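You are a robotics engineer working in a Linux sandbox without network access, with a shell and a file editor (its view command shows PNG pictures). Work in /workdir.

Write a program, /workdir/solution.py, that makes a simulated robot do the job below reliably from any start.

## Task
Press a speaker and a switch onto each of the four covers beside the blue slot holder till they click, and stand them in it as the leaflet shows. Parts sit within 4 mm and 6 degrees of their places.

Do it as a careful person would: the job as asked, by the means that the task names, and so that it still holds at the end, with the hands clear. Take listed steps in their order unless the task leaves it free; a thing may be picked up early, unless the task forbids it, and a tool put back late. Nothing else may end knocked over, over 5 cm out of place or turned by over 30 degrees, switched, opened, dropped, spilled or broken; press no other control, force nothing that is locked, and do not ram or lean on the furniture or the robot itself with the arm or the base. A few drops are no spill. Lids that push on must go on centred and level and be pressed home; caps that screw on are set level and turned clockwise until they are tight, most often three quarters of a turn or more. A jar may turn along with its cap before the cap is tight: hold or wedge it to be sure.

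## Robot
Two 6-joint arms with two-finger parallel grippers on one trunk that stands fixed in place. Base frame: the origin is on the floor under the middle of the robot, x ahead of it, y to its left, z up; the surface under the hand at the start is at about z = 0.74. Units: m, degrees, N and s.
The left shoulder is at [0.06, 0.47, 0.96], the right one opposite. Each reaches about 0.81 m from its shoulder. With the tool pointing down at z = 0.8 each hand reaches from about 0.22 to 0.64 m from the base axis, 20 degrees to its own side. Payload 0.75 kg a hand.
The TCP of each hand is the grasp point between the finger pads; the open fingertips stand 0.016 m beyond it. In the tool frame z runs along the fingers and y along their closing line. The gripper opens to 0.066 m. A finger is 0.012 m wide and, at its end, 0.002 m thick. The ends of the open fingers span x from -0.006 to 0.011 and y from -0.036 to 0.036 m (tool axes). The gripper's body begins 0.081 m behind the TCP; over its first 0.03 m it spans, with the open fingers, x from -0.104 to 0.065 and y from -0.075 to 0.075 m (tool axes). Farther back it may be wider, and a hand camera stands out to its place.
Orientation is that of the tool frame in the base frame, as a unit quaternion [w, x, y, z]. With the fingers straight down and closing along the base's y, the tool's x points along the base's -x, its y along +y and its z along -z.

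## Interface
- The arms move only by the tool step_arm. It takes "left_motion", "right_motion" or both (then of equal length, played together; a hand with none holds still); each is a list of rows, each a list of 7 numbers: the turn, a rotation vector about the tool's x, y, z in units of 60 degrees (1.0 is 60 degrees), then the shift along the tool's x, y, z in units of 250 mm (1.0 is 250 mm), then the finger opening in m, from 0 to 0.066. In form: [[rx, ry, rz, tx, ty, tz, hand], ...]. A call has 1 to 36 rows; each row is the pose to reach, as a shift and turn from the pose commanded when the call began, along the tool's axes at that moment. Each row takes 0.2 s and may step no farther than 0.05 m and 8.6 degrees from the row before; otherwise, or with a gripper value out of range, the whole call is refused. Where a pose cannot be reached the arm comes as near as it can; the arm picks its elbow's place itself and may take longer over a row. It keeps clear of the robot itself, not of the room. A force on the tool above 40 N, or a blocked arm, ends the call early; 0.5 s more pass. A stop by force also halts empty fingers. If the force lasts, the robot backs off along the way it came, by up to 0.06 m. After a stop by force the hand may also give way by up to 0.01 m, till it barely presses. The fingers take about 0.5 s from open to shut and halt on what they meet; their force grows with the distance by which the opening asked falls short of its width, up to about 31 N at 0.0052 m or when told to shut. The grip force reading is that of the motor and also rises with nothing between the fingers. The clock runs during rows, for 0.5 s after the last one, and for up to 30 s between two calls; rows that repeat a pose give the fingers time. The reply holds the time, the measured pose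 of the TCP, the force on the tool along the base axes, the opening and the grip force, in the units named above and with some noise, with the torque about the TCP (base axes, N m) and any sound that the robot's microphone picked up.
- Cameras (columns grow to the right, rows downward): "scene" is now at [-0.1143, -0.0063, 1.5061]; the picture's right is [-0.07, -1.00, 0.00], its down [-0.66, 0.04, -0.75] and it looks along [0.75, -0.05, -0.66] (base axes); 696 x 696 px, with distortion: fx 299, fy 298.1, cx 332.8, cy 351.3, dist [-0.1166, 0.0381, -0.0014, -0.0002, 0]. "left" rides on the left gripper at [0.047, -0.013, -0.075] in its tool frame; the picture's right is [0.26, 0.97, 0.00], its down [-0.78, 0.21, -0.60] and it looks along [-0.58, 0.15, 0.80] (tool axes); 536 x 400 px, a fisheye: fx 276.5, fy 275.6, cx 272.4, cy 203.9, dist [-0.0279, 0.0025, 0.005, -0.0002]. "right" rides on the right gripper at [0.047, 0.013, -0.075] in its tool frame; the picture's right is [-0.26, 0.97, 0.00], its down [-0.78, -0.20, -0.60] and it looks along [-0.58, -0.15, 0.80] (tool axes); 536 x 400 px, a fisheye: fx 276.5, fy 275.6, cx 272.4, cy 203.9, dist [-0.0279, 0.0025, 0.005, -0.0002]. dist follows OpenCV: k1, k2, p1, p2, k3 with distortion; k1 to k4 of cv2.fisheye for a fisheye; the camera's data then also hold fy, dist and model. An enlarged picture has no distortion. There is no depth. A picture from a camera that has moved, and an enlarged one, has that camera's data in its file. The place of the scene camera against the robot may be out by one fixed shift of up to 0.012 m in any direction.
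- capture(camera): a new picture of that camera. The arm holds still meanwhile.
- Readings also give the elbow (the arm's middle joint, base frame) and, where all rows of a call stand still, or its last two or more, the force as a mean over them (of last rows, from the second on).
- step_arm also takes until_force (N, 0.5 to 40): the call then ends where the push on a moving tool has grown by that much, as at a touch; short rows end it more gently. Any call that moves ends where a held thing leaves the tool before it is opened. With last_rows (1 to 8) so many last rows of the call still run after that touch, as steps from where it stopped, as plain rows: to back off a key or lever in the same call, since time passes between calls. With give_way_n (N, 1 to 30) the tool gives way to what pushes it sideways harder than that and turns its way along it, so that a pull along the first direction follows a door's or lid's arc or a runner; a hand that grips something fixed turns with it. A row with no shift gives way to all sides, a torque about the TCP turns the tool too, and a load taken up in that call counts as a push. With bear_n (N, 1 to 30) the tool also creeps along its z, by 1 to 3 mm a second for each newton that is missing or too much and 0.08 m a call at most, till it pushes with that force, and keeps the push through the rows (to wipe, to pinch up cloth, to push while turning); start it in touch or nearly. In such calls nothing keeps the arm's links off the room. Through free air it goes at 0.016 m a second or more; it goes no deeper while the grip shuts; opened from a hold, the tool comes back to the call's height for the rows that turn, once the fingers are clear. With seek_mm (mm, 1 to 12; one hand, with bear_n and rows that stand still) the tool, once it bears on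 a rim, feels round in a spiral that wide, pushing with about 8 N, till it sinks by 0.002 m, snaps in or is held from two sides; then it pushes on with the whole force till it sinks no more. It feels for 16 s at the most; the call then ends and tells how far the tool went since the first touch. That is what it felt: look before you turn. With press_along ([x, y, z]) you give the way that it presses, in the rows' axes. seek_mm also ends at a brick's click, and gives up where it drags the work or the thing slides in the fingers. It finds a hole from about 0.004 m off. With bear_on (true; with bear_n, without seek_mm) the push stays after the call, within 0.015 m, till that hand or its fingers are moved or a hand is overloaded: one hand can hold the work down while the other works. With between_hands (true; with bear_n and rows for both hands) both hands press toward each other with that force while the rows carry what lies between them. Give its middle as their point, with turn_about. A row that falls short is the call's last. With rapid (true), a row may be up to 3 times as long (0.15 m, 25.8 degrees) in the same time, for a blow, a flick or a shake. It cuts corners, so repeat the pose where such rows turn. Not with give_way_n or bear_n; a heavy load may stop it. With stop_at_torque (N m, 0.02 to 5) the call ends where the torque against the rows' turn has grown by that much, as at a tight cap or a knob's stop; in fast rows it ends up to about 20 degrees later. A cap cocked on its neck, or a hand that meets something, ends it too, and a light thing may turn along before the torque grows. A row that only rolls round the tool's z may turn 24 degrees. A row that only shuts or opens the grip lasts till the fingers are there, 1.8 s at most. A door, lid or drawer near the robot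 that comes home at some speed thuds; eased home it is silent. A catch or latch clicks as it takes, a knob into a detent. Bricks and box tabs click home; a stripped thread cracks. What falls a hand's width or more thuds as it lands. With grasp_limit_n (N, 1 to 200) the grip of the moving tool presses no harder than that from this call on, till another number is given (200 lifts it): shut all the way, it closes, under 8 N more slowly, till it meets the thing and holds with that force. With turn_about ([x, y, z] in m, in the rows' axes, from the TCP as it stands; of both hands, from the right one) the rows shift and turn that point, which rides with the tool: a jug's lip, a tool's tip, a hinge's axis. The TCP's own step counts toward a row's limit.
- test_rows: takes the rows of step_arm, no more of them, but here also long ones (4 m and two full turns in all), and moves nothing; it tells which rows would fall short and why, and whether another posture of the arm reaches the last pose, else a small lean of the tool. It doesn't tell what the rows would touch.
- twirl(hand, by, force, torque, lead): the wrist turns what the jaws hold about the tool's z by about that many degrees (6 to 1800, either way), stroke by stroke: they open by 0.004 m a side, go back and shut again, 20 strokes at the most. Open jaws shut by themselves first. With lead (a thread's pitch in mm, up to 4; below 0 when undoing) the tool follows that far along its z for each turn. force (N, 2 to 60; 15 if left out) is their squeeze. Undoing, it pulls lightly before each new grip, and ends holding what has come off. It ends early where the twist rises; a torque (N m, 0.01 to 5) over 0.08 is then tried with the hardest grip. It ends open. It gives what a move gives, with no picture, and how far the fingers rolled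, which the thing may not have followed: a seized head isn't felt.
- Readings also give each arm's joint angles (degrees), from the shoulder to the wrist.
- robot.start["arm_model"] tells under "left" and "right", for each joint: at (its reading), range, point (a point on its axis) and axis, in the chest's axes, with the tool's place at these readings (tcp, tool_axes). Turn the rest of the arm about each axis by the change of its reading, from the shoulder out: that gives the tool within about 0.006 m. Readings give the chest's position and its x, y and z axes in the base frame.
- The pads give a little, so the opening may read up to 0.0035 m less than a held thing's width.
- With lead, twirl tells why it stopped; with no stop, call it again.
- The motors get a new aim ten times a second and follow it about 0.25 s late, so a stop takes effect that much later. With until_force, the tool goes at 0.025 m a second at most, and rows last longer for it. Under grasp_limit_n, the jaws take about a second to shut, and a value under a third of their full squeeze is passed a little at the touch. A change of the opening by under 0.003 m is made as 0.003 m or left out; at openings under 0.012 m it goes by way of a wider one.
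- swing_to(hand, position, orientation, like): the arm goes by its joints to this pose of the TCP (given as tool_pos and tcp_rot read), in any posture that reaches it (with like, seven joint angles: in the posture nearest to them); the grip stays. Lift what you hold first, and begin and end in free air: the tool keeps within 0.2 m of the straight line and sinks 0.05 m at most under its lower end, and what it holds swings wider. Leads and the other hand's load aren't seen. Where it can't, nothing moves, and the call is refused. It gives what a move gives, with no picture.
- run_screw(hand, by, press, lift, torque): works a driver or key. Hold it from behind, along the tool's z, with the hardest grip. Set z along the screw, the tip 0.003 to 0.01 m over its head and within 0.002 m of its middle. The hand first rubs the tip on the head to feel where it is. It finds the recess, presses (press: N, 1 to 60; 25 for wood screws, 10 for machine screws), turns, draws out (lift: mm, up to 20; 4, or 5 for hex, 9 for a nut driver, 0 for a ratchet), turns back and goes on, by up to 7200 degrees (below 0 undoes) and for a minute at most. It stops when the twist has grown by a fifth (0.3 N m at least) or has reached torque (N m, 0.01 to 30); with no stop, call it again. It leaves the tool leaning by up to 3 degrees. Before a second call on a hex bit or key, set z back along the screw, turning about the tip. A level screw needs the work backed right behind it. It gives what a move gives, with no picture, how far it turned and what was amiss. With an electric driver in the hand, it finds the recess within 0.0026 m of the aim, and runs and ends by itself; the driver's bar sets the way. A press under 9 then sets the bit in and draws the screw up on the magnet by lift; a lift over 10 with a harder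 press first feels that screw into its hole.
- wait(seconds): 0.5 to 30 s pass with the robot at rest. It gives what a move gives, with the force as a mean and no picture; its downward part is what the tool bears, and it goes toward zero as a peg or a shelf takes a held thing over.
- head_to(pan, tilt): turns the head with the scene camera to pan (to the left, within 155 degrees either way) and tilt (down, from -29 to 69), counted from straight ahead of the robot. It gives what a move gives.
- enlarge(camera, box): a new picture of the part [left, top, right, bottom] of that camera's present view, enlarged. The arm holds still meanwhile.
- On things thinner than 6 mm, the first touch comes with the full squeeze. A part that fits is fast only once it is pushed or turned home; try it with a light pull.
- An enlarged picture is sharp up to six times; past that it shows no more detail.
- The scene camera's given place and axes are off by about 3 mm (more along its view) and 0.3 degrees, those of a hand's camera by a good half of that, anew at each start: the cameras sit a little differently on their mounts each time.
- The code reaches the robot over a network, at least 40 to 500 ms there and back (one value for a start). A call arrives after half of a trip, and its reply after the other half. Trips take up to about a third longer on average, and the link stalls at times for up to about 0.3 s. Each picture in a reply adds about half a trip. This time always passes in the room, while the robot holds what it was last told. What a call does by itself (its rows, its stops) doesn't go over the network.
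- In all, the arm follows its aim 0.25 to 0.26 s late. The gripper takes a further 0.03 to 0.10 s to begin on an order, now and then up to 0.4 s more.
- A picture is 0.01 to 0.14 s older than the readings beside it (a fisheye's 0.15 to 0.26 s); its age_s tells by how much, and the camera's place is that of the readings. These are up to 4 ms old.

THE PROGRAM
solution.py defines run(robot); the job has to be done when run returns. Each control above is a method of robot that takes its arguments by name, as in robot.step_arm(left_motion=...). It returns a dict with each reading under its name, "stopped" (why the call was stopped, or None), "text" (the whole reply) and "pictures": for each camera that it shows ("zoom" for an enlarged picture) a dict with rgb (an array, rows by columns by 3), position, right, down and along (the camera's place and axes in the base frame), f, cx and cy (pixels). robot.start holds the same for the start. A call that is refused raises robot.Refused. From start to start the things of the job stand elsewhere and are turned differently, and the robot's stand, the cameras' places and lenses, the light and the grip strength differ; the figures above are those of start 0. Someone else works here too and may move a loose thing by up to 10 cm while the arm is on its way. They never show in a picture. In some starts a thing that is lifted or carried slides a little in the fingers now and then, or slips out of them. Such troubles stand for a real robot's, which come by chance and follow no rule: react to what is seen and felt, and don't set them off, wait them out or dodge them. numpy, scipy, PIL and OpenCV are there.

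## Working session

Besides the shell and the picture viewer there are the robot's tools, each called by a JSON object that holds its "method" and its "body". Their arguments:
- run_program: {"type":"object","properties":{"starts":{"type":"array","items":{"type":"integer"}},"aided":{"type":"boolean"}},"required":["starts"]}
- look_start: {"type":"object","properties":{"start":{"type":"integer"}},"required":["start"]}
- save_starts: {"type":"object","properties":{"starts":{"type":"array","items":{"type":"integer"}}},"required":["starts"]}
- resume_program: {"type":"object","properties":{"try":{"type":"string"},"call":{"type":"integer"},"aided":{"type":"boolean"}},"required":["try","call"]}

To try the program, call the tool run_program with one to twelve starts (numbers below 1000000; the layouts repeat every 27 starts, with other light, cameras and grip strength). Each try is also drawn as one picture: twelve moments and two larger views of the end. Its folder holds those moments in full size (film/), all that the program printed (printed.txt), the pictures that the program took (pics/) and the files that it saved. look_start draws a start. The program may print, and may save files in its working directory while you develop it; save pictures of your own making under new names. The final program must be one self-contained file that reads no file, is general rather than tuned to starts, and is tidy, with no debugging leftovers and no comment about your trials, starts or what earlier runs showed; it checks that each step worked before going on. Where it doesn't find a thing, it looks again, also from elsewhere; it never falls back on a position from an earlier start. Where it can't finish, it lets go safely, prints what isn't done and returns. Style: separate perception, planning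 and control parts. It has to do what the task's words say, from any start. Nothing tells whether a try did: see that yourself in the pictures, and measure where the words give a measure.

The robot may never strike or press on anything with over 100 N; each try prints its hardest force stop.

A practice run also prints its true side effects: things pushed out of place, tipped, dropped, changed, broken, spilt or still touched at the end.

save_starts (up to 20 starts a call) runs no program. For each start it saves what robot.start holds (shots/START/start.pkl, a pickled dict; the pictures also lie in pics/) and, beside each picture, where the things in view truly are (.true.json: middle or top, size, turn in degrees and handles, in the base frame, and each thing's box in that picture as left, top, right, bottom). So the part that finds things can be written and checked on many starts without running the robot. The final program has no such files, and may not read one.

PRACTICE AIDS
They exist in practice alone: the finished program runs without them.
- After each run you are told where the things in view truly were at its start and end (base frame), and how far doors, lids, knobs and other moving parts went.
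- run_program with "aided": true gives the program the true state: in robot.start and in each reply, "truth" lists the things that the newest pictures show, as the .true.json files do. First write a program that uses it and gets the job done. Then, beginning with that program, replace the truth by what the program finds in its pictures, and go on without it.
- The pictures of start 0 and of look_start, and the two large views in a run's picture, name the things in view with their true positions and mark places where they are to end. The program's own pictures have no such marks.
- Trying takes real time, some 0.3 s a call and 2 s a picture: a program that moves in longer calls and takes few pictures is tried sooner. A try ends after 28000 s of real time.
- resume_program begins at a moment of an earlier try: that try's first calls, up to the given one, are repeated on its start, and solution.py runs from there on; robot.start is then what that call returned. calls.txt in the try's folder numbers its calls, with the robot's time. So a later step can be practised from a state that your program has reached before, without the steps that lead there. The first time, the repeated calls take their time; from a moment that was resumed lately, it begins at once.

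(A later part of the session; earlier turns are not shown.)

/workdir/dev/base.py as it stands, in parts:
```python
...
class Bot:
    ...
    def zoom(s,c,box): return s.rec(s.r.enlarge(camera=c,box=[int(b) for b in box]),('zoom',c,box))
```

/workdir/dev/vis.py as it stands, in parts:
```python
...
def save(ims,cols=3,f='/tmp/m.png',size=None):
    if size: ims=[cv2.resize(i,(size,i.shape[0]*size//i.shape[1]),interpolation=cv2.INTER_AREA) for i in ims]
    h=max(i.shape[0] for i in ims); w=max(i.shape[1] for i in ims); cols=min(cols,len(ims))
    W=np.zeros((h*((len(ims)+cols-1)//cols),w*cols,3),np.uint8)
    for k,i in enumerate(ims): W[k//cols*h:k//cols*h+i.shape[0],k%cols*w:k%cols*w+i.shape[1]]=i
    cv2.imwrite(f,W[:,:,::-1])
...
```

View /tmp/m.png

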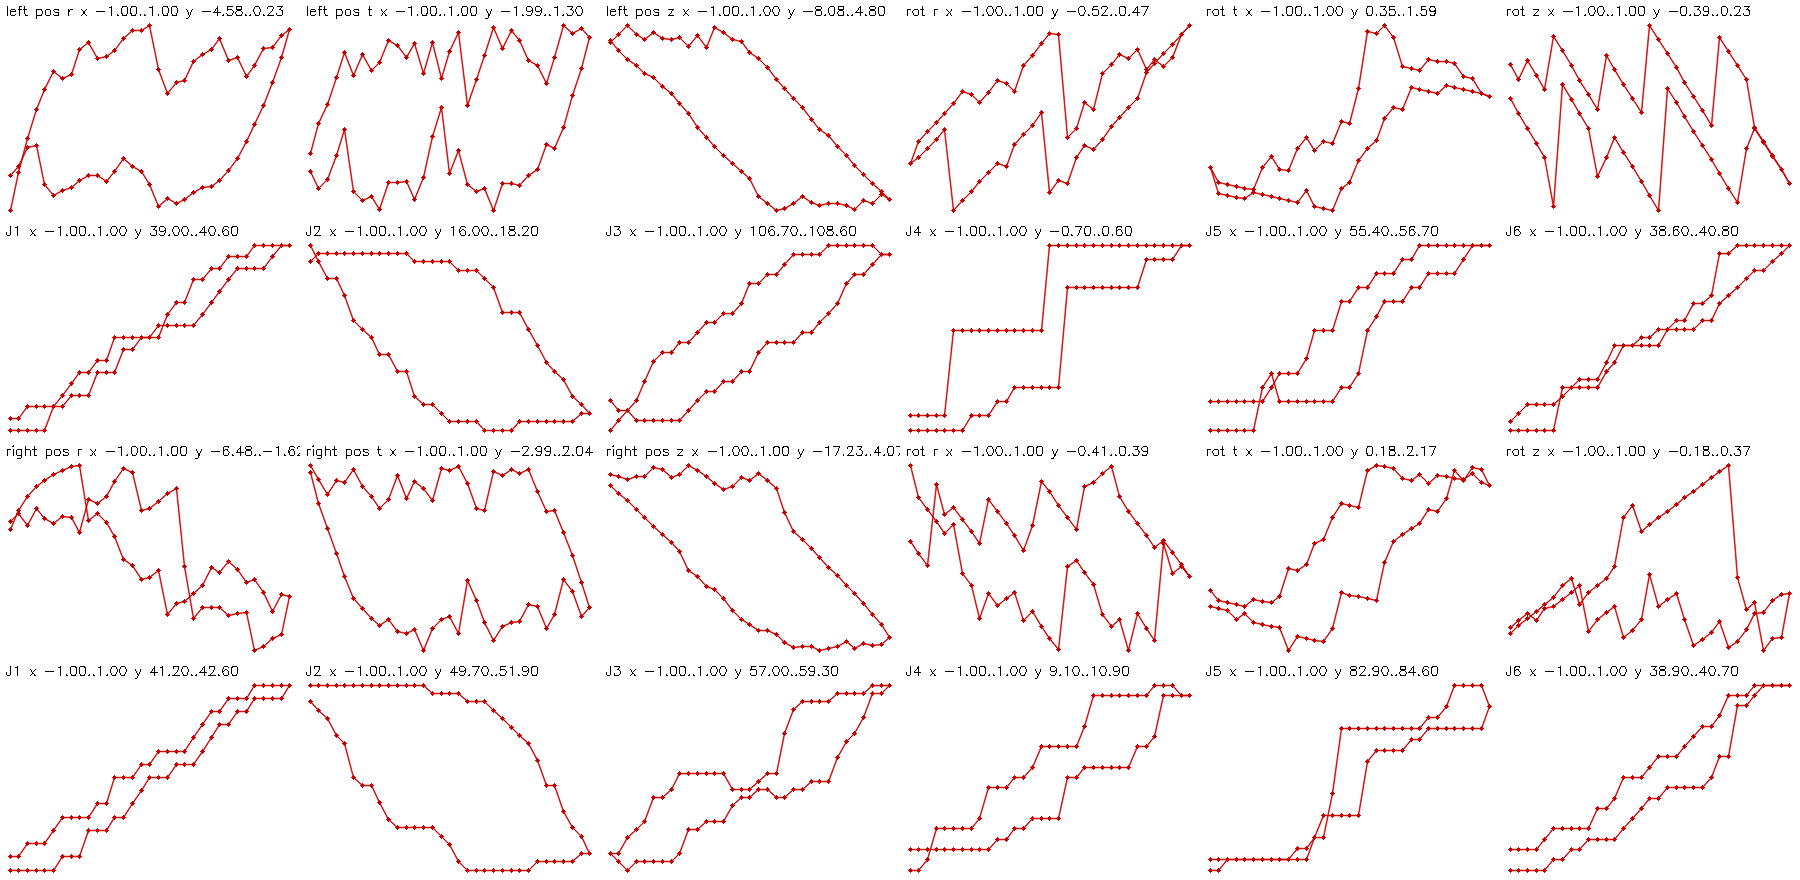

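```bash
cd /workdir; ls; ls dev runs; wc -l dev/*; cat dev/base.py dev/kin.py
```

```text
dev
pics
runs
shots
solution.py
start0
dev:
arm.py
base.py
e1.py
e2.py
e3.py
e4.py
e5.py
geo.py
kin.py
mont.py
vis.py

runs:
002_start0
003_start0
004_start0
005_start1
005_start2
005_start3
005_start4
006_start0
006_start27
006_start54
006_start81
007_start0
007_start27
007_start54
007_start81
   33 dev/arm.py
   33 dev/base.py
   27 dev/e1.py
   15 dev/e2.py
   32 dev/e3.py
   38 dev/e4.py
   45 dev/e5.py
   35 dev/geo.py
   35 dev/kin.py
   13 dev/mont.py
   79 dev/vis.py
  385 total
import numpy as np, pickle
from scipy.spatial.transform import Rotation as Rot
def q2R(q): return Rot.from_quat([q[1],q[2],q[3],q[0]]).as_matrix()
def R2q(R):
    q=Rot.from_matrix(R).as_quat(); return [float(q[3]),float(q[0]),float(q[1]),float(q[2])]
def Rz(d): return Rot.from_euler('z',d,degrees=True).as_matrix()
def Ry(d): return Rot.from_euler('y',d,degrees=True).as_matrix()
def Rx(d): return Rot.from_euler('x',d,degrees=True).as_matrix()
DOWN=np.diag([-1.,1,-1])
class Bot:
    def __init__(s,robot):
        s.r=robot; s.last=robot.start; s.log=[]; s.op={h:s.last[h+'_opening'] for h in('left','right')}; s.n=0
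    def pose(s,h): return np.array(s.last[h+'_tool_pos']),q2R(s.last[h+'_tcp_rot'])
    def rec(s,r,tag):
        s.n+=1
        if 'left_tool_pos' in r: s.last=r
        d={k:v for k,v in r.items() if k!='pictures'}; d['tag']=tag
        d['pics']={c:{k:v for k,v in p.items() if k!='rgb'} for c,p in r.get('pictures',{}).items()}
        s.log.append(d); return r
    def save(s): pickle.dump(s.log,open('log.pkl','wb'))
    def move(s,h,p=None,R=None,op=None,v=0.03,w=7,hold=1,**kw):
        p0,R0=s.pose(h)
        p=p0 if p is None else np.array(p,float); R=R0 if R is None else R
        if op is not None: s.op[h]=op
        d=R0.T@(p-p0); rv=Rot.from_matrix(R0.T@R).as_rotvec(degrees=True)
        n=int(max(1,np.ceil(np.linalg.norm(d)/v),np.ceil(np.linalg.norm(rv)/w)))
        rows=[list(rv*k/n/60)+list(d*k/n/.25)+[min(0.066,s.op[h])] for k in list(range(1,n+1))+[n]*hold]
        r=s.rec(s.r.step_arm(**{h+'_motion':[[float(x) for x in a] for a in rows]},**kw),('move',h,p,R))
        p1,R1=s.pose(h)
        print(s.n,h,'move',np.round(p,4),'err mm',np.round((p1-p)*1e3,1),'deg',np.round(Rot.from_matrix(R1@R.T).as_rotvec(degrees=True),2),'F',r[h+'_ft_force'],'op',r[h+'_opening'],r[h+'_grip_force'],r['stopped'],list(r['pictures']))
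        return r
    def cap(s,c): return s.rec(s.r.capture(camera=c),('cap',c))
    def zoom(s,c,box): return s.rec(s.r.enlarge(camera=c,box=[int(b) for b in box]),('zoom',c,box))
class Kin:
    def __init__(s, m, chest=np.array([0,0,0.96])):
        k=[0,1,3,4,5,6]
        s.at=np.radians(np.array(m['at'])[k]); s.rng=np.radians(np.array(m['range'])[k])
        s.pt=np.array(m['point'])[k]+chest; ax=np.array(m['axis'])[k]; s.ax=ax/np.linalg.norm(ax,axis=1)[:,None]
        s.p0=np.array(m['tcp'])+chest; u,_,vt=np.linalg.svd(np.array(m['tool_axes']).T); s.R0=u@vt
    def fk(s,q,jac=False):
        R=np.eye(3); t=np.zeros(3); A=[];P=[]
        for i in range(6):
            A.append(R@s.ax[i]); P.append(R@s.pt[i]+t)
            Ri=Rot.from_rotvec(s.ax[i]*(q[i]-s.at[i])).as_matrix()
            t=t+R@(s.pt[i]-Ri@s.pt[i]); R=R@Ri
        p=R@s.p0+t
        if not jac: return p,R@s.R0
        A=np.array(A);P=np.array(P)
        return p,R@s.R0,np.vstack([np.cross(A,p-P).T,A.T])
    def ik(s,p,R,q):
        q=q.copy()
        for _ in range(50):
            p1,R1,J=s.fk(q,True); e=np.r_[p-p1,Rot.from_matrix(R@R1.T).as_rotvec()]
            dq=np.linalg.solve(J.T@J+1e-6*np.eye(6),J.T@e); q+=dq*min(1,0.3/max(1e-9,abs(dq).max()))
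            if abs(dq).max()<1e-7: break
        return q
def qread(r,h): return np.radians(np.array(r[h+'_joint angles'])[[0,1,3,4,5,6]])
def qest(K,r,h):
    qr=qread(r,h); q=qr.copy()
    for _ in range(2):
        p,R,J=K.fk(q,True)
        A=np.vstack([J[:3]/1e-4,J[3:]/1.5e-3,np.eye(6)/np.radians(.04)])
        b=np.r_[(r[h+'_tool_pos']-p)/1e-4,Rot.from_matrix(q2R(r[h+'_tcp_rot'])@R.T).as_rotvec()/1.5e-3,(qr-q)/np.radians(.04)]
        q=q+np.linalg.lstsq(A,b,rcond=None)[0]
    return q
def tilt(yaw,pitch=0,roll=0): return Rz(yaw)@Ry(-pitch)@Rx(roll)@DOWN
def startno():
    import os; return int(os.getcwd().split('start')[-1])
```

```bash
cd /workdir; cat dev/vis.py dev/geo.py dev/arm.py dev/mont.py
```

```text
import cv2, json, glob
import numpy as np
from scipy.spatial.transform import Rotation as Rot
from scipy.ndimage import map_coordinates, gaussian_filter1d
def T_of(R=np.eye(3),p=(0,0,0)):
    T=np.eye(4); T[:3,:3]=R; T[:3,3]=p; return T
def inv(T): return T_of(T[:3,:3].T,-T[:3,:3].T@T[:3,3])
def app(T,P): return np.asarray(P)@T[:3,:3].T+T[:3,3]
def expT(x): return T_of(Rot.from_rotvec(x[3:]).as_matrix(),x[:3])
def logT(T): return np.r_[T[:3,3],Rot.from_matrix(T[:3,:3]).as_rotvec()]
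def show(T): x=logT(T); return np.round(np.r_[x[:3]*1e3,np.degrees(x[3:])],2)
class View:
    def __init__(s,d):
        s.rgb=np.asarray(d['rgb']); s.f=np.array([d['f'],d.get('fy',d['f'])]); s.c=np.array([d['cx'],d['cy']])
        s.model=d.get('model'); s.dist=np.array(d.get('dist',[0]*5),float)
        u,_,vt=np.linalg.svd(np.array([d['right'],d['down'],d['along']]).T); s.T=T_of(u@vt,d['position'])
    def proj(s,X):
        X=np.asarray(X,float)
        if s.model=='fisheye':
            r=np.hypot(X[...,0],X[...,1])+1e-12; t=np.arctan2(r,X[...,2]); k=s.dist
            xy=X[...,:2]*(t*(1+t*t*(k[0]+t*t*(k[1]+t*t*(k[2]+t*t*k[3]))))/r)[...,None]
        else:
            xy=X[...,:2]/np.maximum(X[...,2:],1e-4)
            if s.model=='radial':
                k1,k2,p1,p2,k3=s.dist; x,y=xy[...,0],xy[...,1]; r2=x*x+y*y; g=1+r2*(k1+r2*(k2+r2*k3))
                xy=np.stack([x*g+2*p1*x*y+p2*(r2+2*x*x),y*g+p1*(r2+2*y*y)+2*p2*x*y],-1)
        return xy*s.f+s.c
    def rays(s,uv):
        xy=(np.asarray(uv,float)-s.c)/s.f
        if s.model=='fisheye':
            td=np.linalg.norm(xy,axis=-1)+1e-12; t=td.copy(); k=s.dist
            for _ in range(8): t=td/(1+t*t*(k[0]+t*t*(k[1]+t*t*(k[2]+t*t*k[3]))))
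            return np.concatenate([xy*(np.sin(t)/td)[...,None],np.cos(t)[...,None]],-1)
        X=np.concatenate([xy,np.ones_like(xy[...,:1])],-1)
        if s.model=='radial':
            for _ in range(15): X[...,:2]+=(np.asarray(uv)-s.proj(X))/s.f
        return X/np.linalg.norm(X,axis=-1,keepdims=True)
def load(f):
    d=json.load(open(f[:-4]+'.json')); d['rgb']=cv2.imread(f)[:,:,::-1].copy(); return View(d)
def sample(img,uv): return map_coordinates(img,[uv[...,1],uv[...,0]],order=1,mode='nearest')
def find_edges(v,img,X,Tn,reach,minstep,sig=1.0,pol=1):
    """X cam pts, Tn cam tangents; normal = right of the tangent in the picture"""
    u=v.proj(X); t=v.proj(X+Tn*1e-4)-u; t/=np.linalg.norm(t,axis=1,keepdims=True)+1e-12
    n=np.stack([-t[:,1],t[:,0]],1)
    o=np.arange(-reach-3,reach+3.01,0.5)
    pr=sum(sample(img,u[:,None]+o[None,:,None]*n[:,None]+a*t[:,None]) for a in(-1.5,-.5,.5,1.5))/4
    g=gaussian_filter1d(pr,sig*2,axis=1,order=1,mode='nearest')*2
    g=abs(g) if pol==0 else g*pol
    gi=g[:,6:-6]*(1-0.3*(o[6:-6]/reach)**2); i=gi.argmax(1)+6; k=np.arange(len(u))
    a,b,c=g[k,i-1],g[k,i],g[k,i+1]
    off=o[i]+0.25*np.clip((a-c)/np.minimum(a-2*b+c,-1e-9),-1,1)
    h,w=img.shape; e=u+off[:,None]*n
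    ok=(b>minstep)&(b>=a)&(b>=c)&(e[:,0]>3)&(e[:,0]<w-4)&(e[:,1]>3)&(e[:,1]<h-4)&(X[:,2]>0.005)
    return e,n,ok,b
def draw(v,pts,scale=1,col=(255,0,0),im=None,gain=1):
    if im is None: im=cv2.resize((255*np.clip(v.rgb/255.*gain,0,1)**(0.7 if gain>1 else 1)).astype(np.uint8),None,fx=scale,fy=scale,interpolation=cv2.INTER_CUBIC)
    for p in pts:
        if np.all(abs(p)<3000): cv2.circle(im,tuple(int(x) for x in ((p+.5)*scale-.5)*16),12,col,-1,cv2.LINE_AA,4)
    return im
def save(ims,cols=3,f='/tmp/m.png',size=None):
    if size: ims=[cv2.resize(i,(size,i.shape[0]*size//i.shape[1]),interpolation=cv2.INTER_AREA) for i in ims]
    h=max(i.shape[0] for i in ims); w=max(i.shape[1] for i in ims); cols=min(cols,len(ims))
    W=np.zeros((h*((len(ims)+cols-1)//cols),w*cols,3),np.uint8)
    for k,i in enumerate(ims): W[k//cols*h:k//cols*h+i.shape[0],k%cols*w:k%cols*w+i.shape[1]]=i
    cv2.imwrite(f,W[:,:,::-1])
def rrect(W,L,r,step=0.002,c=(0,0)):
    P=[];N=[]
    for k,(sx,sy) in enumerate([(1,1),(-1,1),(-1,-1),(1,-1)]):
        C=np.array([sx*(W/2-r),sy*(L/2-r)])
        if r>0:
          for a in np.radians(90*k+np.array([18,45,72])): n=np.array([np.cos(a),np.sin(a)]); P.append(C+r*n); N.append(n)
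        a=np.radians(90*k+90); n=np.array([np.cos(a),np.sin(a)]); t=np.array([-n[1],n[0]]); l=(W if k%2==0 else L)-2*r
        m=max(2,int(round(round(l/0.005)*0.005/step)))
        for s in (np.arange(m)+.5)/m*l: P.append(C+r*n+t*s); N.append(n)
    return np.array(P)+c,np.array(N)
def prism(P,N,z0,z1,eye):
    facing=((eye[:2]-P)*N).sum(1)>0
    z=np.where(facing,z0,z1)
    return np.c_[P,z],np.c_[-N[:,1],N[:,0],0*z]
exec(open('dev/base.py').read()); exec(open('dev/kin.py').read()); exec(open('dev/vis.py').read())
from scipy.optimize import least_squares
np.set_printoptions(precision=2,suppress=True,linewidth=220)
def rectify(v,T,o,ex,ey,w,h,res,gain=1,grid=5):
    xs=np.arange(-w/2,w/2,res); ys=np.arange(h/2,-h/2,-res)
    P=np.array(o)+xs[None,:,None]*np.array(ex)+ys[:,None,None]*np.array(ey)
    u=v.proj(app(T,P*1e-3)).astype(np.float32)
    im=cv2.remap(v.rgb,u[...,0],u[...,1],cv2.INTER_CUBIC)
    if gain!=1: im=(255*np.clip(im/255.*gain,0,1)**0.7).astype(np.uint8)
    ov=im.copy(); ox=np.dot(o,ex); oy=np.dot(o,ey)
    for x in np.arange(np.ceil((ox-w/2)/grid)*grid,ox+w/2,grid):
        c=int(round((x-ox+w/2)/res)); cv2.line(ov,(c,0),(c,9999),(255,255,0),1); cv2.putText(im,'%g'%x,(c+2,10),0,0.35,(255,0,0))
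    for y in np.arange(np.ceil((oy-h/2)/grid)*grid,oy+h/2,grid):
        c=int(round((oy+h/2-y)/res)); cv2.line(ov,(0,c),(9999,c),(255,255,0),1); cv2.putText(im,'%g'%y,(2,c-2),0,0.35,(255,0,0))
    return cv2.addWeighted(im,.8,ov,.2,0)
def circle(c,r,n=48,cw=False):
    a=np.arange(n)*2*np.pi/n
    return np.array(c)+r*np.c_[np.cos(a),np.sin(a),0*a],np.c_[-np.sin(a),np.cos(a),0*a]*(-1 if cw else 1)
def plot(series,w=420,h=300,title=''):
    im=np.full((h,w,3),255,np.uint8); X=np.concatenate([s[0] for s in series]);Y=np.concatenate([s[1] for s in series])
    x0,x1,y0,y1=X.min(),X.max()+1e-9,Y.min(),Y.max()+1e-9
    for k,(x,y) in enumerate(series):
        P=np.c_[10+(np.array(x)-x0)/(x1-x0)*(w-20),h-10-(np.array(y)-y0)/(y1-y0)*(h-35)].astype(np.int32); c=[(200,0,0),(0,130,0),(0,0,220),(0,0,0),(200,120,0),(150,0,150)][k%6]
        cv2.polylines(im,[P],False,c,1,cv2.LINE_AA)
        for p in P: cv2.circle(im,tuple(p),2,c,-1)
    cv2.putText(im,'%s x %.2f..%.2f y %.2f..%.2f'%(title,x0,x1,y0,y1),(5,15),0,0.45,(0,0,0)); return im
MOUNT={'right':T_of(np.array([[-.2564,.9666,0],[-.7755,-.2058,-.5969],[-.5769,-.1531,.8023]]).T,[.0472,.0126,-.0756]),'left':T_of(np.array([[.2564,.9666,0],[-.7755,.2058,-.5969],[-.5769,.1531,.8023]]).T,[.0472,-.0126,-.0748])}
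def fit_cover(v,T,reaches=(25,25,15,10,6,3,2,2)):
    img=v.rgb[...,1].astype(float)-v.rgb[...,0]
    for reach in reaches:
        P,Tn=prism(*rrect(.125,.15,.008),0,.0015,inv(T)[:3,3])
        e,n,ok,b=find_edges(v,img,app(T,P),Tn@T[:3,:3].T,reach,4)
        res=lambda x:((v.proj(app(T@expT(x),P[ok]))-e[ok])*n[ok]).sum(1)
        r=least_squares(lambda x:np.r_[res(x),x[3:]*reach*3],np.zeros(6),loss='cauchy',f_scale=reach/6,x_scale=[1e-3]*3+[1e-2]*3); T=T@expT(r.x)
    rr=res(np.zeros(6)); return T,(abs(rr)<.4).sum(),np.median(abs(rr)) if len(rr) else 9
SLACK=np.radians([0.17,1.15,0.38,0.2,0.22,0.12])
class Arm:
    def __init__(s,bot,h):
        s.b=bot; s.h=h; s.K=Kin(bot.r.start['arm_model'][h]); s.op=min(0.066,bot.last[h+'_opening']); s.qc=s.q()
        if bot.last['time']>0.01: s.qc=s.q()
    def pose(s): return s.b.pose(s.h)
    def q(s): return s.K.ik(*s.pose(),qread(s.b.last,s.h))
    def rows(s,poses,ops):
        p0,R0=s.K.fk(s.qc)
        return [[float(x) for x in list(Rot.from_matrix(R0.T@R).as_rotvec(degrees=True)/60)+list(R0.T@(p-p0)/.25)+[o]] for (p,R),o in zip(poses,ops)]
    def move(s,p=None,R=None,op=None,v=0.04,w=12,hold=1,centre=True,quiet=False,**kw):
        p0,R0=s.pose(); q=q0=s.q()
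        p=p0 if p is None else np.array(p,float); R=R0 if R is None else R
        if op is not None: s.op=op
        rv=Rot.from_matrix(R0.T@R).as_rotvec()
        n=int(max(1,np.ceil(np.linalg.norm(p-p0)/v),np.ceil(np.degrees(np.linalg.norm(rv))/w)))
        Q=[]; e=s.qc-q
        for k in range(1,n+1):
            q1=s.K.ik(p0+(p-p0)*k/n,R0@Rot.from_rotvec(rv*k/n).as_matrix(),q)
            d=q1-q; e=np.where(abs(d)>np.radians(0.015),SLACK*np.sign(d),e); q=q1
            Q.append(q+e)
        Q+=[Q[-1]]*hold
        if centre: Q.append(q)
        r=s.b.rec(s.b.r.step_arm(**{s.h+'_motion':s.rows([s.K.fk(x) for x in Q],[s.op]*len(Q))},rapid=True,**kw),('move',s.h,p,R))
        q2=s.q(); err=q2-q
        moved=abs(q2-q0)>np.radians(0.08)
        s.qc=np.where(moved,Q[-1]+err,Q[-1])
        s.qc=np.clip(s.qc,q2-SLACK,q2+SLACK)
        p1,R1=s.pose()
        if not quiet: print(s.b.n,s.h[0],'t%.0f'%r['time'],np.round(p,4),'n',n,'err',np.round((p1-p)*1e3,1),np.round(Rot.from_matrix(R1@R.T).as_rotvec(degrees=True),1),'dq',np.round(np.degrees(err),2),'F',r[s.h+'_ft_force'],'op',r[s.h+'_opening'],r[s.h+'_grip_force'],r['stopped'] or '')
        return r
def startno():
    import os; return int(os.getcwd().split('start')[-1])
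import sys
from PIL import Image, ImageDraw
def mont(files,out,cols=3,size=None):
    ims=[Image.open(f).convert('RGB') for f in files]
    if size: ims=[i.resize((size,int(size*i.height/i.width)),Image.LANCZOS) for i in ims]
    w=max(i.width for i in ims); h=max(i.height for i in ims)
    cols=min(cols,len(ims))
    W=Image.new('RGB',(cols*w,((len(ims)+cols-1)//cols)*h))
    for k,i in enumerate(ims):
        W.paste(i,((k%cols)*w,(k//cols)*h)); ImageDraw.Draw(W).text(((k%cols)*w+3,(k//cols)*h+3),files[k].split('/')[-1],fill=(255,255,0))
    W.save(out)
if __name__=='__main__':
    mont(sys.argv[3:],'/tmp/m.png',int(sys.argv[1]),int(sys.argv[2]) or None)
```

View /workdir/start0/pics/000_scene.png

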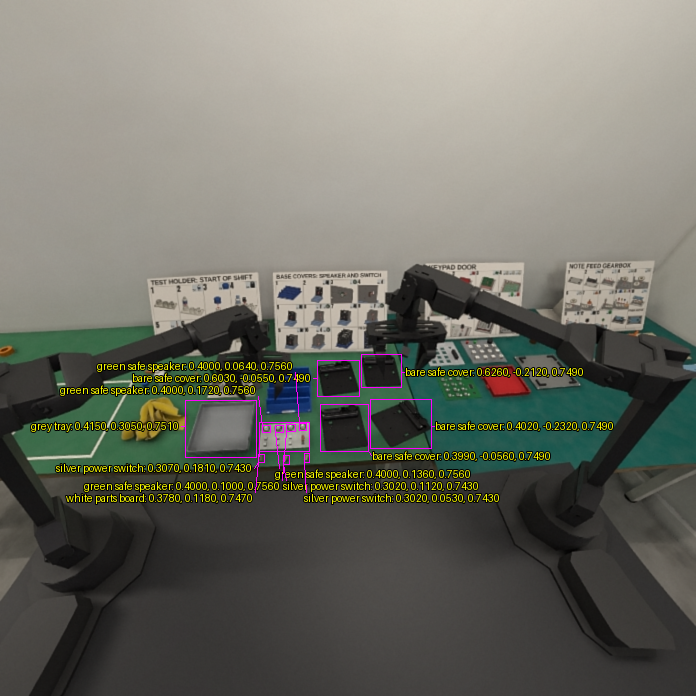

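```bash
cd /workdir; for d in runs/00[2-4]* runs/006* ; do echo $d $(ls $d/pics | grep png | tr '\n' ' '); done; cat dev/e4.py
```

```text
runs/002_start0 000_left.png 000_right.png 000_scene.png 001_zoom.png 002_zoom.png 003_zoom.png 004_zoom.png 005_zoom.png 006_zoom.png 007_zoom.png
runs/003_start0 000_left.png 000_right.png 000_scene.png 002_right.png 003_zoom.png 004_zoom.png 006_right.png 007_zoom.png 008_zoom.png 012_left.png 013_zoom.png 014_zoom.png 016_left.png 017_zoom.png 021_left.png 022_zoom.png 026_right.png
runs/004_start0 027_right.png 028_zoom.png 029_zoom.png 030_zoom.png 031_zoom.png 032_zoom.png 034_right.png 038_scene.png 039_zoom.png
runs/006_start0 000_left.png 000_right.png 000_scene.png 005_right.png 006_zoom.png 007_zoom.png 010_right.png 011_zoom.png 012_zoom.png 016_right.png 017_zoom.png 018_zoom.png 021_right.png 022_zoom.png 024_zoom.png 028_right.png 029_zoom.png 030_zoom.png 033_right.png 034_zoom.png 035_zoom.png 039_right.png 040_zoom.png 041_zoom.png 044_right.png 045_zoom.png 047_zoom.png
runs/006_start27 000_left.png 000_right.png 000_scene.png 005_left.png 006_zoom.png 007_zoom.png 010_left.png 011_zoom.png 012_zoom.png 016_left.png 017_zoom.png 018_zoom.png 021_left.png 022_zoom.png 023_zoom.png 028_left.png 029_zoom.png 030_zoom.png 033_left.png 034_zoom.png 035_zoom.png 039_left.png 040_zoom.png 044_left.png 045_zoom.png 049_left.png 050_zoom.png 053_left.png 054_zoom.png
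runs/006_start54 000_left.png 000_right.png 000_scene.png 005_left.png 006_zoom.png 007_zoom.png 010_left.png 011_zoom.png 012_zoom.png 016_left.png 017_zoom.png 018_zoom.png 021_left.png 022_zoom.png 023_zoom.png 027_left.png 028_zoom.png 029_zoom.png 033_left.png 034_zoom.png 035_zoom.png 039_left.png 040_zoom.png 041_zoom.png
runs/006_start81 000_left.png 000_right.png 000_scene.png 003_right.png 004_zoom.png 007_right.png 008_zoom.png 011_right.png 012_zoom.png 014_right.png 015_left.png 016_zoom.png 019_zoom.png
def tilt(yaw,pitch=0,roll=0): return Rz(yaw)@Ry(-pitch)@Rx(roll)@DOWN
def zoom_at(b,h,P,half):
    import cv2
    p,R=b.pose(h); pic=b.r.start['pictures'][h]; R0=q2R(b.r.start[h+'_tcp_rot']); p0=np.array(b.r.start[h+'_tool_pos'])
    A=np.array([pic['right'],pic['down'],pic['along']])@R0; c=R0.T@(pic['position']-p0)
    x=A@(R.T@(np.array(P)-p)-c); th=np.arctan2(np.hypot(x[0],x[1]),x[2]); th*=1-0.0279*th**2
    u=np.array([272.4,203.9])+276*th*x[:2]/np.hypot(x[0],x[1])
    u=np.clip(u,[half,half],[536-half,400-half])
    return b.zoom(h,[u[0]-half,u[1]-half,u[0]+half,u[1]+half])
def run(robot):
    b=Bot(robot); L=Arm(b,'left'); R=Arm(b,'right'); job=startno()//27
    if job==0:
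        L.move([0.35,0.30,0.98],DOWN)
        for p,o in [([0.42,-0.07,0.86],tilt(0)),([0.44,-0.09,0.82],tilt(0,-20)),([0.42,-0.08,0.83],tilt(60,0)),([0.42,-0.08,0.83],tilt(120,0)),([0.42,-0.08,0.83],tilt(-50,0)),([0.42,-0.09,0.82],tilt(-100,0)),([0.42,-0.09,0.81],tilt(45,25)),([0.46,-0.08,0.80],tilt(0,10))]:
            R.move(p,o); R.move(p,o); b.cap('right'); zoom_at(b,'right',[0.455,-0.095,0.755],50); zoom_at(b,'right',[0.395,-0.105,0.745],50)
    if job==1:
        R.move([0.35,-0.30,0.98],DOWN)
        for p,o in [([0.38,0.10,0.83],tilt(0)),([0.38,0.07,0.80],tilt(0,-15)),([0.37,0.07,0.80],tilt(-60,0)),([0.37,0.07,0.80],tilt(-110,0)),([0.37,0.07,0.80],tilt(60,0)),([0.36,0.07,0.81],tilt(-60,30))]:
            L.move(p,o); L.move(p,o); b.cap('left'); zoom_at(b,'left',[0.4,0.064,0.756],45); zoom_at(b,'left',[0.358,0.064,0.757],45)
        for p,o in [([0.32,0.11,0.80],tilt(-60,0)),([0.33,0.11,0.78],tilt(0,-10)),([0.31,0.11,0.78],tilt(80,0)),([0.31,0.11,0.78],tilt(-110,0))]:
            L.move(p,o); L.move(p,o); b.cap('left'); zoom_at(b,'left',[0.302,0.112,0.743],45)
    if job==2:
        R.move([0.35,-0.30,0.98],DOWN)
        for p,o in [([0.52,0.14,0.88],tilt(0)),([0.48,0.13,0.86],tilt(0,10)),([0.52,0.16,0.86],tilt(-90,0)),([0.53,0.20,0.84],tilt(-90,20)),([0.50,0.20,0.83],tilt(-90,30)),([0.52,0.16,0.90],tilt(-45,0)),([0.50,0.12,0.92],tilt(0,20))]:
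            L.move(p,o); L.move(p,o); b.cap('left'); zoom_at(b,'left',[0.54,0.12,0.755],130); zoom_at(b,'left',[0.50,0.18,0.755],60)
    if job==3:
        L.move([0.36,0.10,0.90],DOWN,op=0.03); R.move([0.36,-0.14,0.93],tilt(90,20)); b.cap('right'); b.zoom('right',[140,100,420,380])
        R.move([0.36,-0.14,0.98],tilt(90,45)); b.cap('right'); b.zoom('right',[140,60,420,340])
        L.move([0.36,0.10,0.90],tilt(-90),op=0.03); b.cap('right'); b.zoom('right',[140,60,420,340])
        L.move([0.36,0.10,0.90],tilt(-90),op=0.0,hold=5); b.cap('right'); b.cap('left'); b.zoom('left',[200,100,340,240])
        L.move([0.36,0.10,0.90],tilt(-90),op=0.02,hold=5);  b.zoom('left',[200,100,340,240])
        R.move([0.35,-0.30,0.98],DOWN)
        rng=np.random.default_rng(0)
        p=np.array([0.38,0.08,0.82]); L.move(p,DOWN)
        for i in range(24):
            p=p+rng.normal(size=3)*[0.001,0.003,0.01][i%3]; L.move(p,DOWN,hold=1+i//12)
        b.rec(robot.wait(seconds=3),('wait',)); print(b.pose('left')[0]-p)
    b.save()
```

```bash
cd /workdir; python3 dev/mont.py 3 520 runs/002_start0/pics/00[1-6]_zoom.png; cp /tmp/m.png /tmp/a.png; python3 dev/mont.py 4 400 runs/006_start54/pics/0*_zoom.png; cp /tmp/m.png /tmp/b.png
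```

```text
(no output)
```

View /tmp/a.png

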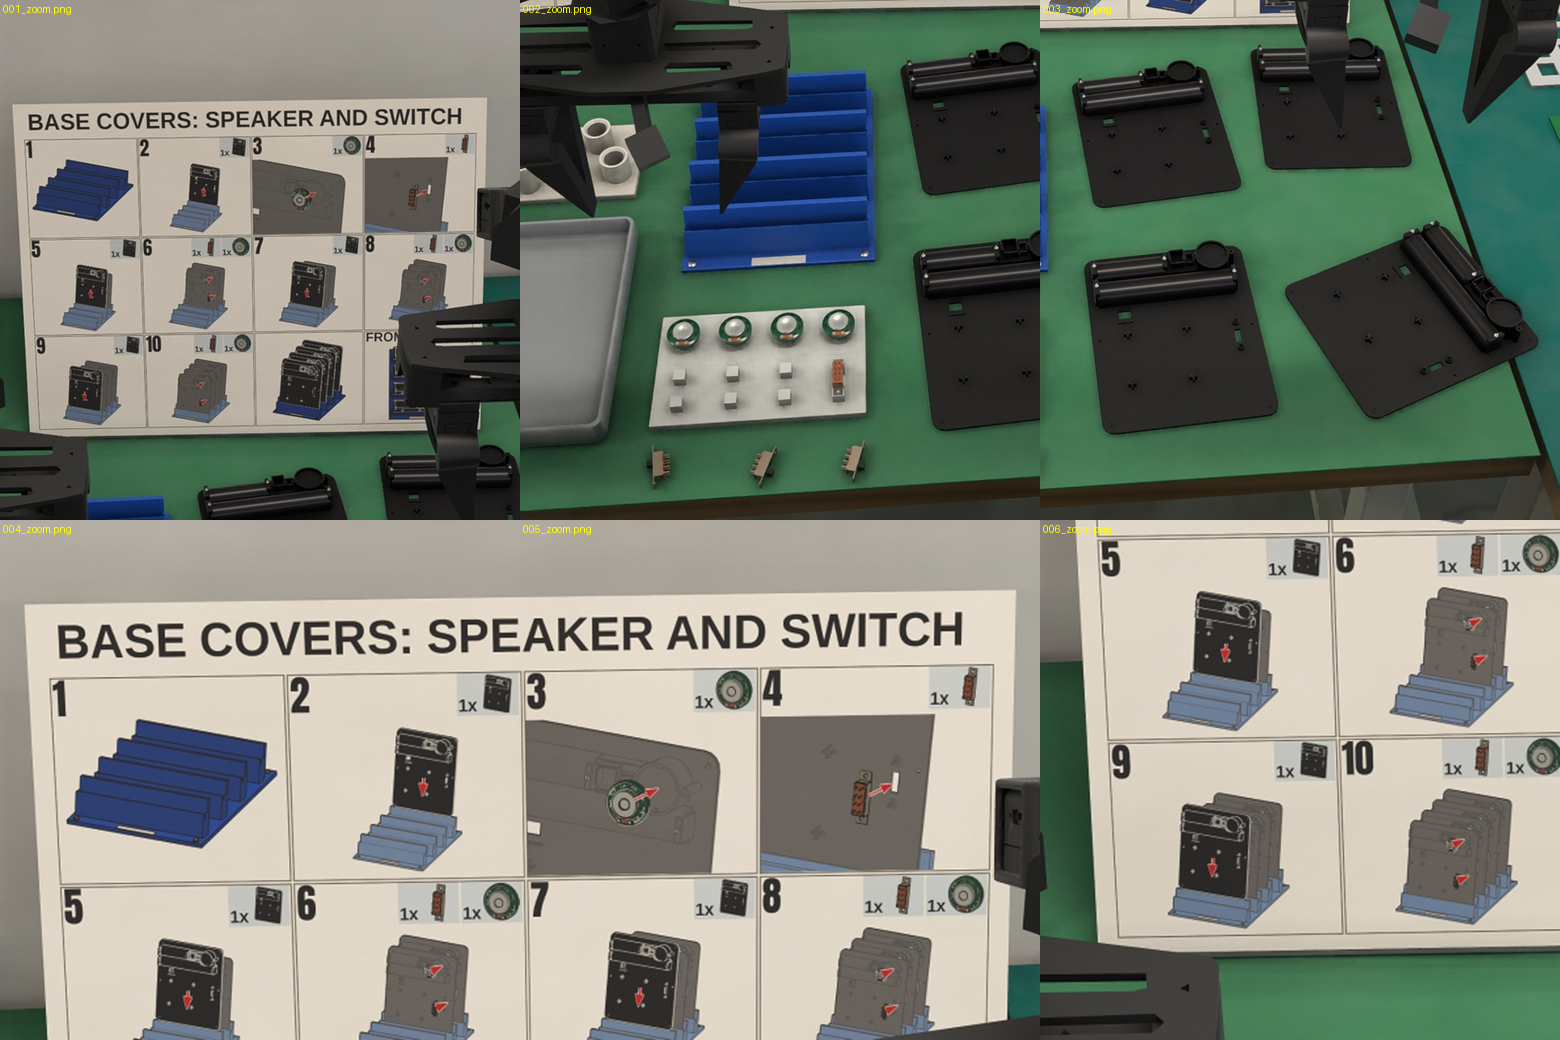

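View /tmp/b.png

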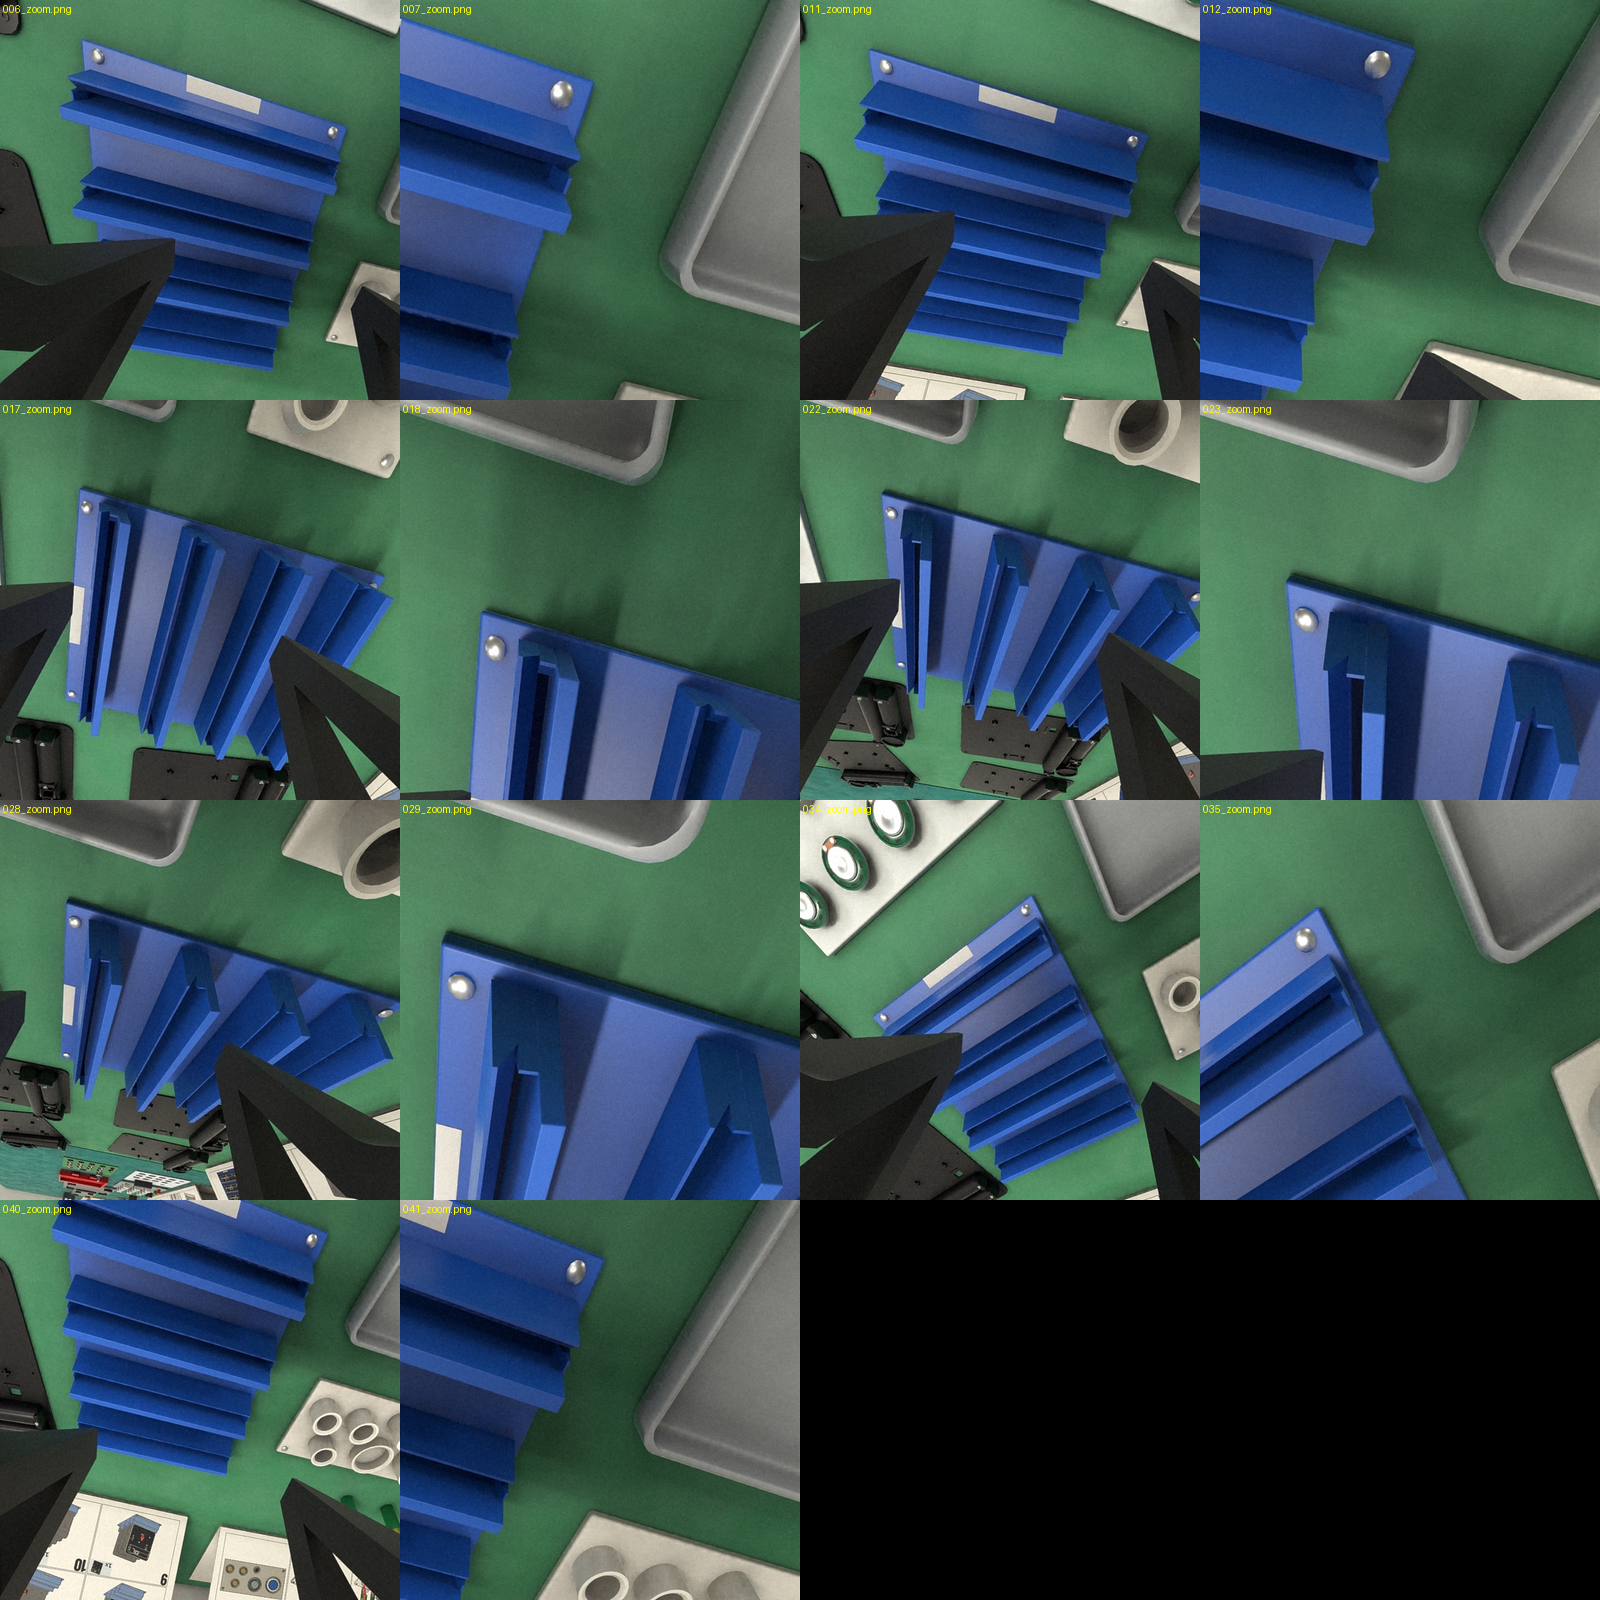

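```bash
cd /workdir; python3 dev/mont.py 4 400 runs/006_start27/pics/0*_zoom.png; cp /tmp/m.png /tmp/a.png; python3 -c "
import cv2,glob,numpy as np
exec(open('dev/vis.py').read())
save([(255*np.clip(cv2.imread(f)[:,:,::-1]/255*2.5,0,1)**.7).astype(np.uint8) for f in sorted(glob.glob('runs/006_start0/pics/*zoom.png'))],4,'/tmp/b.png',400)"
```

```text
(no output)
```

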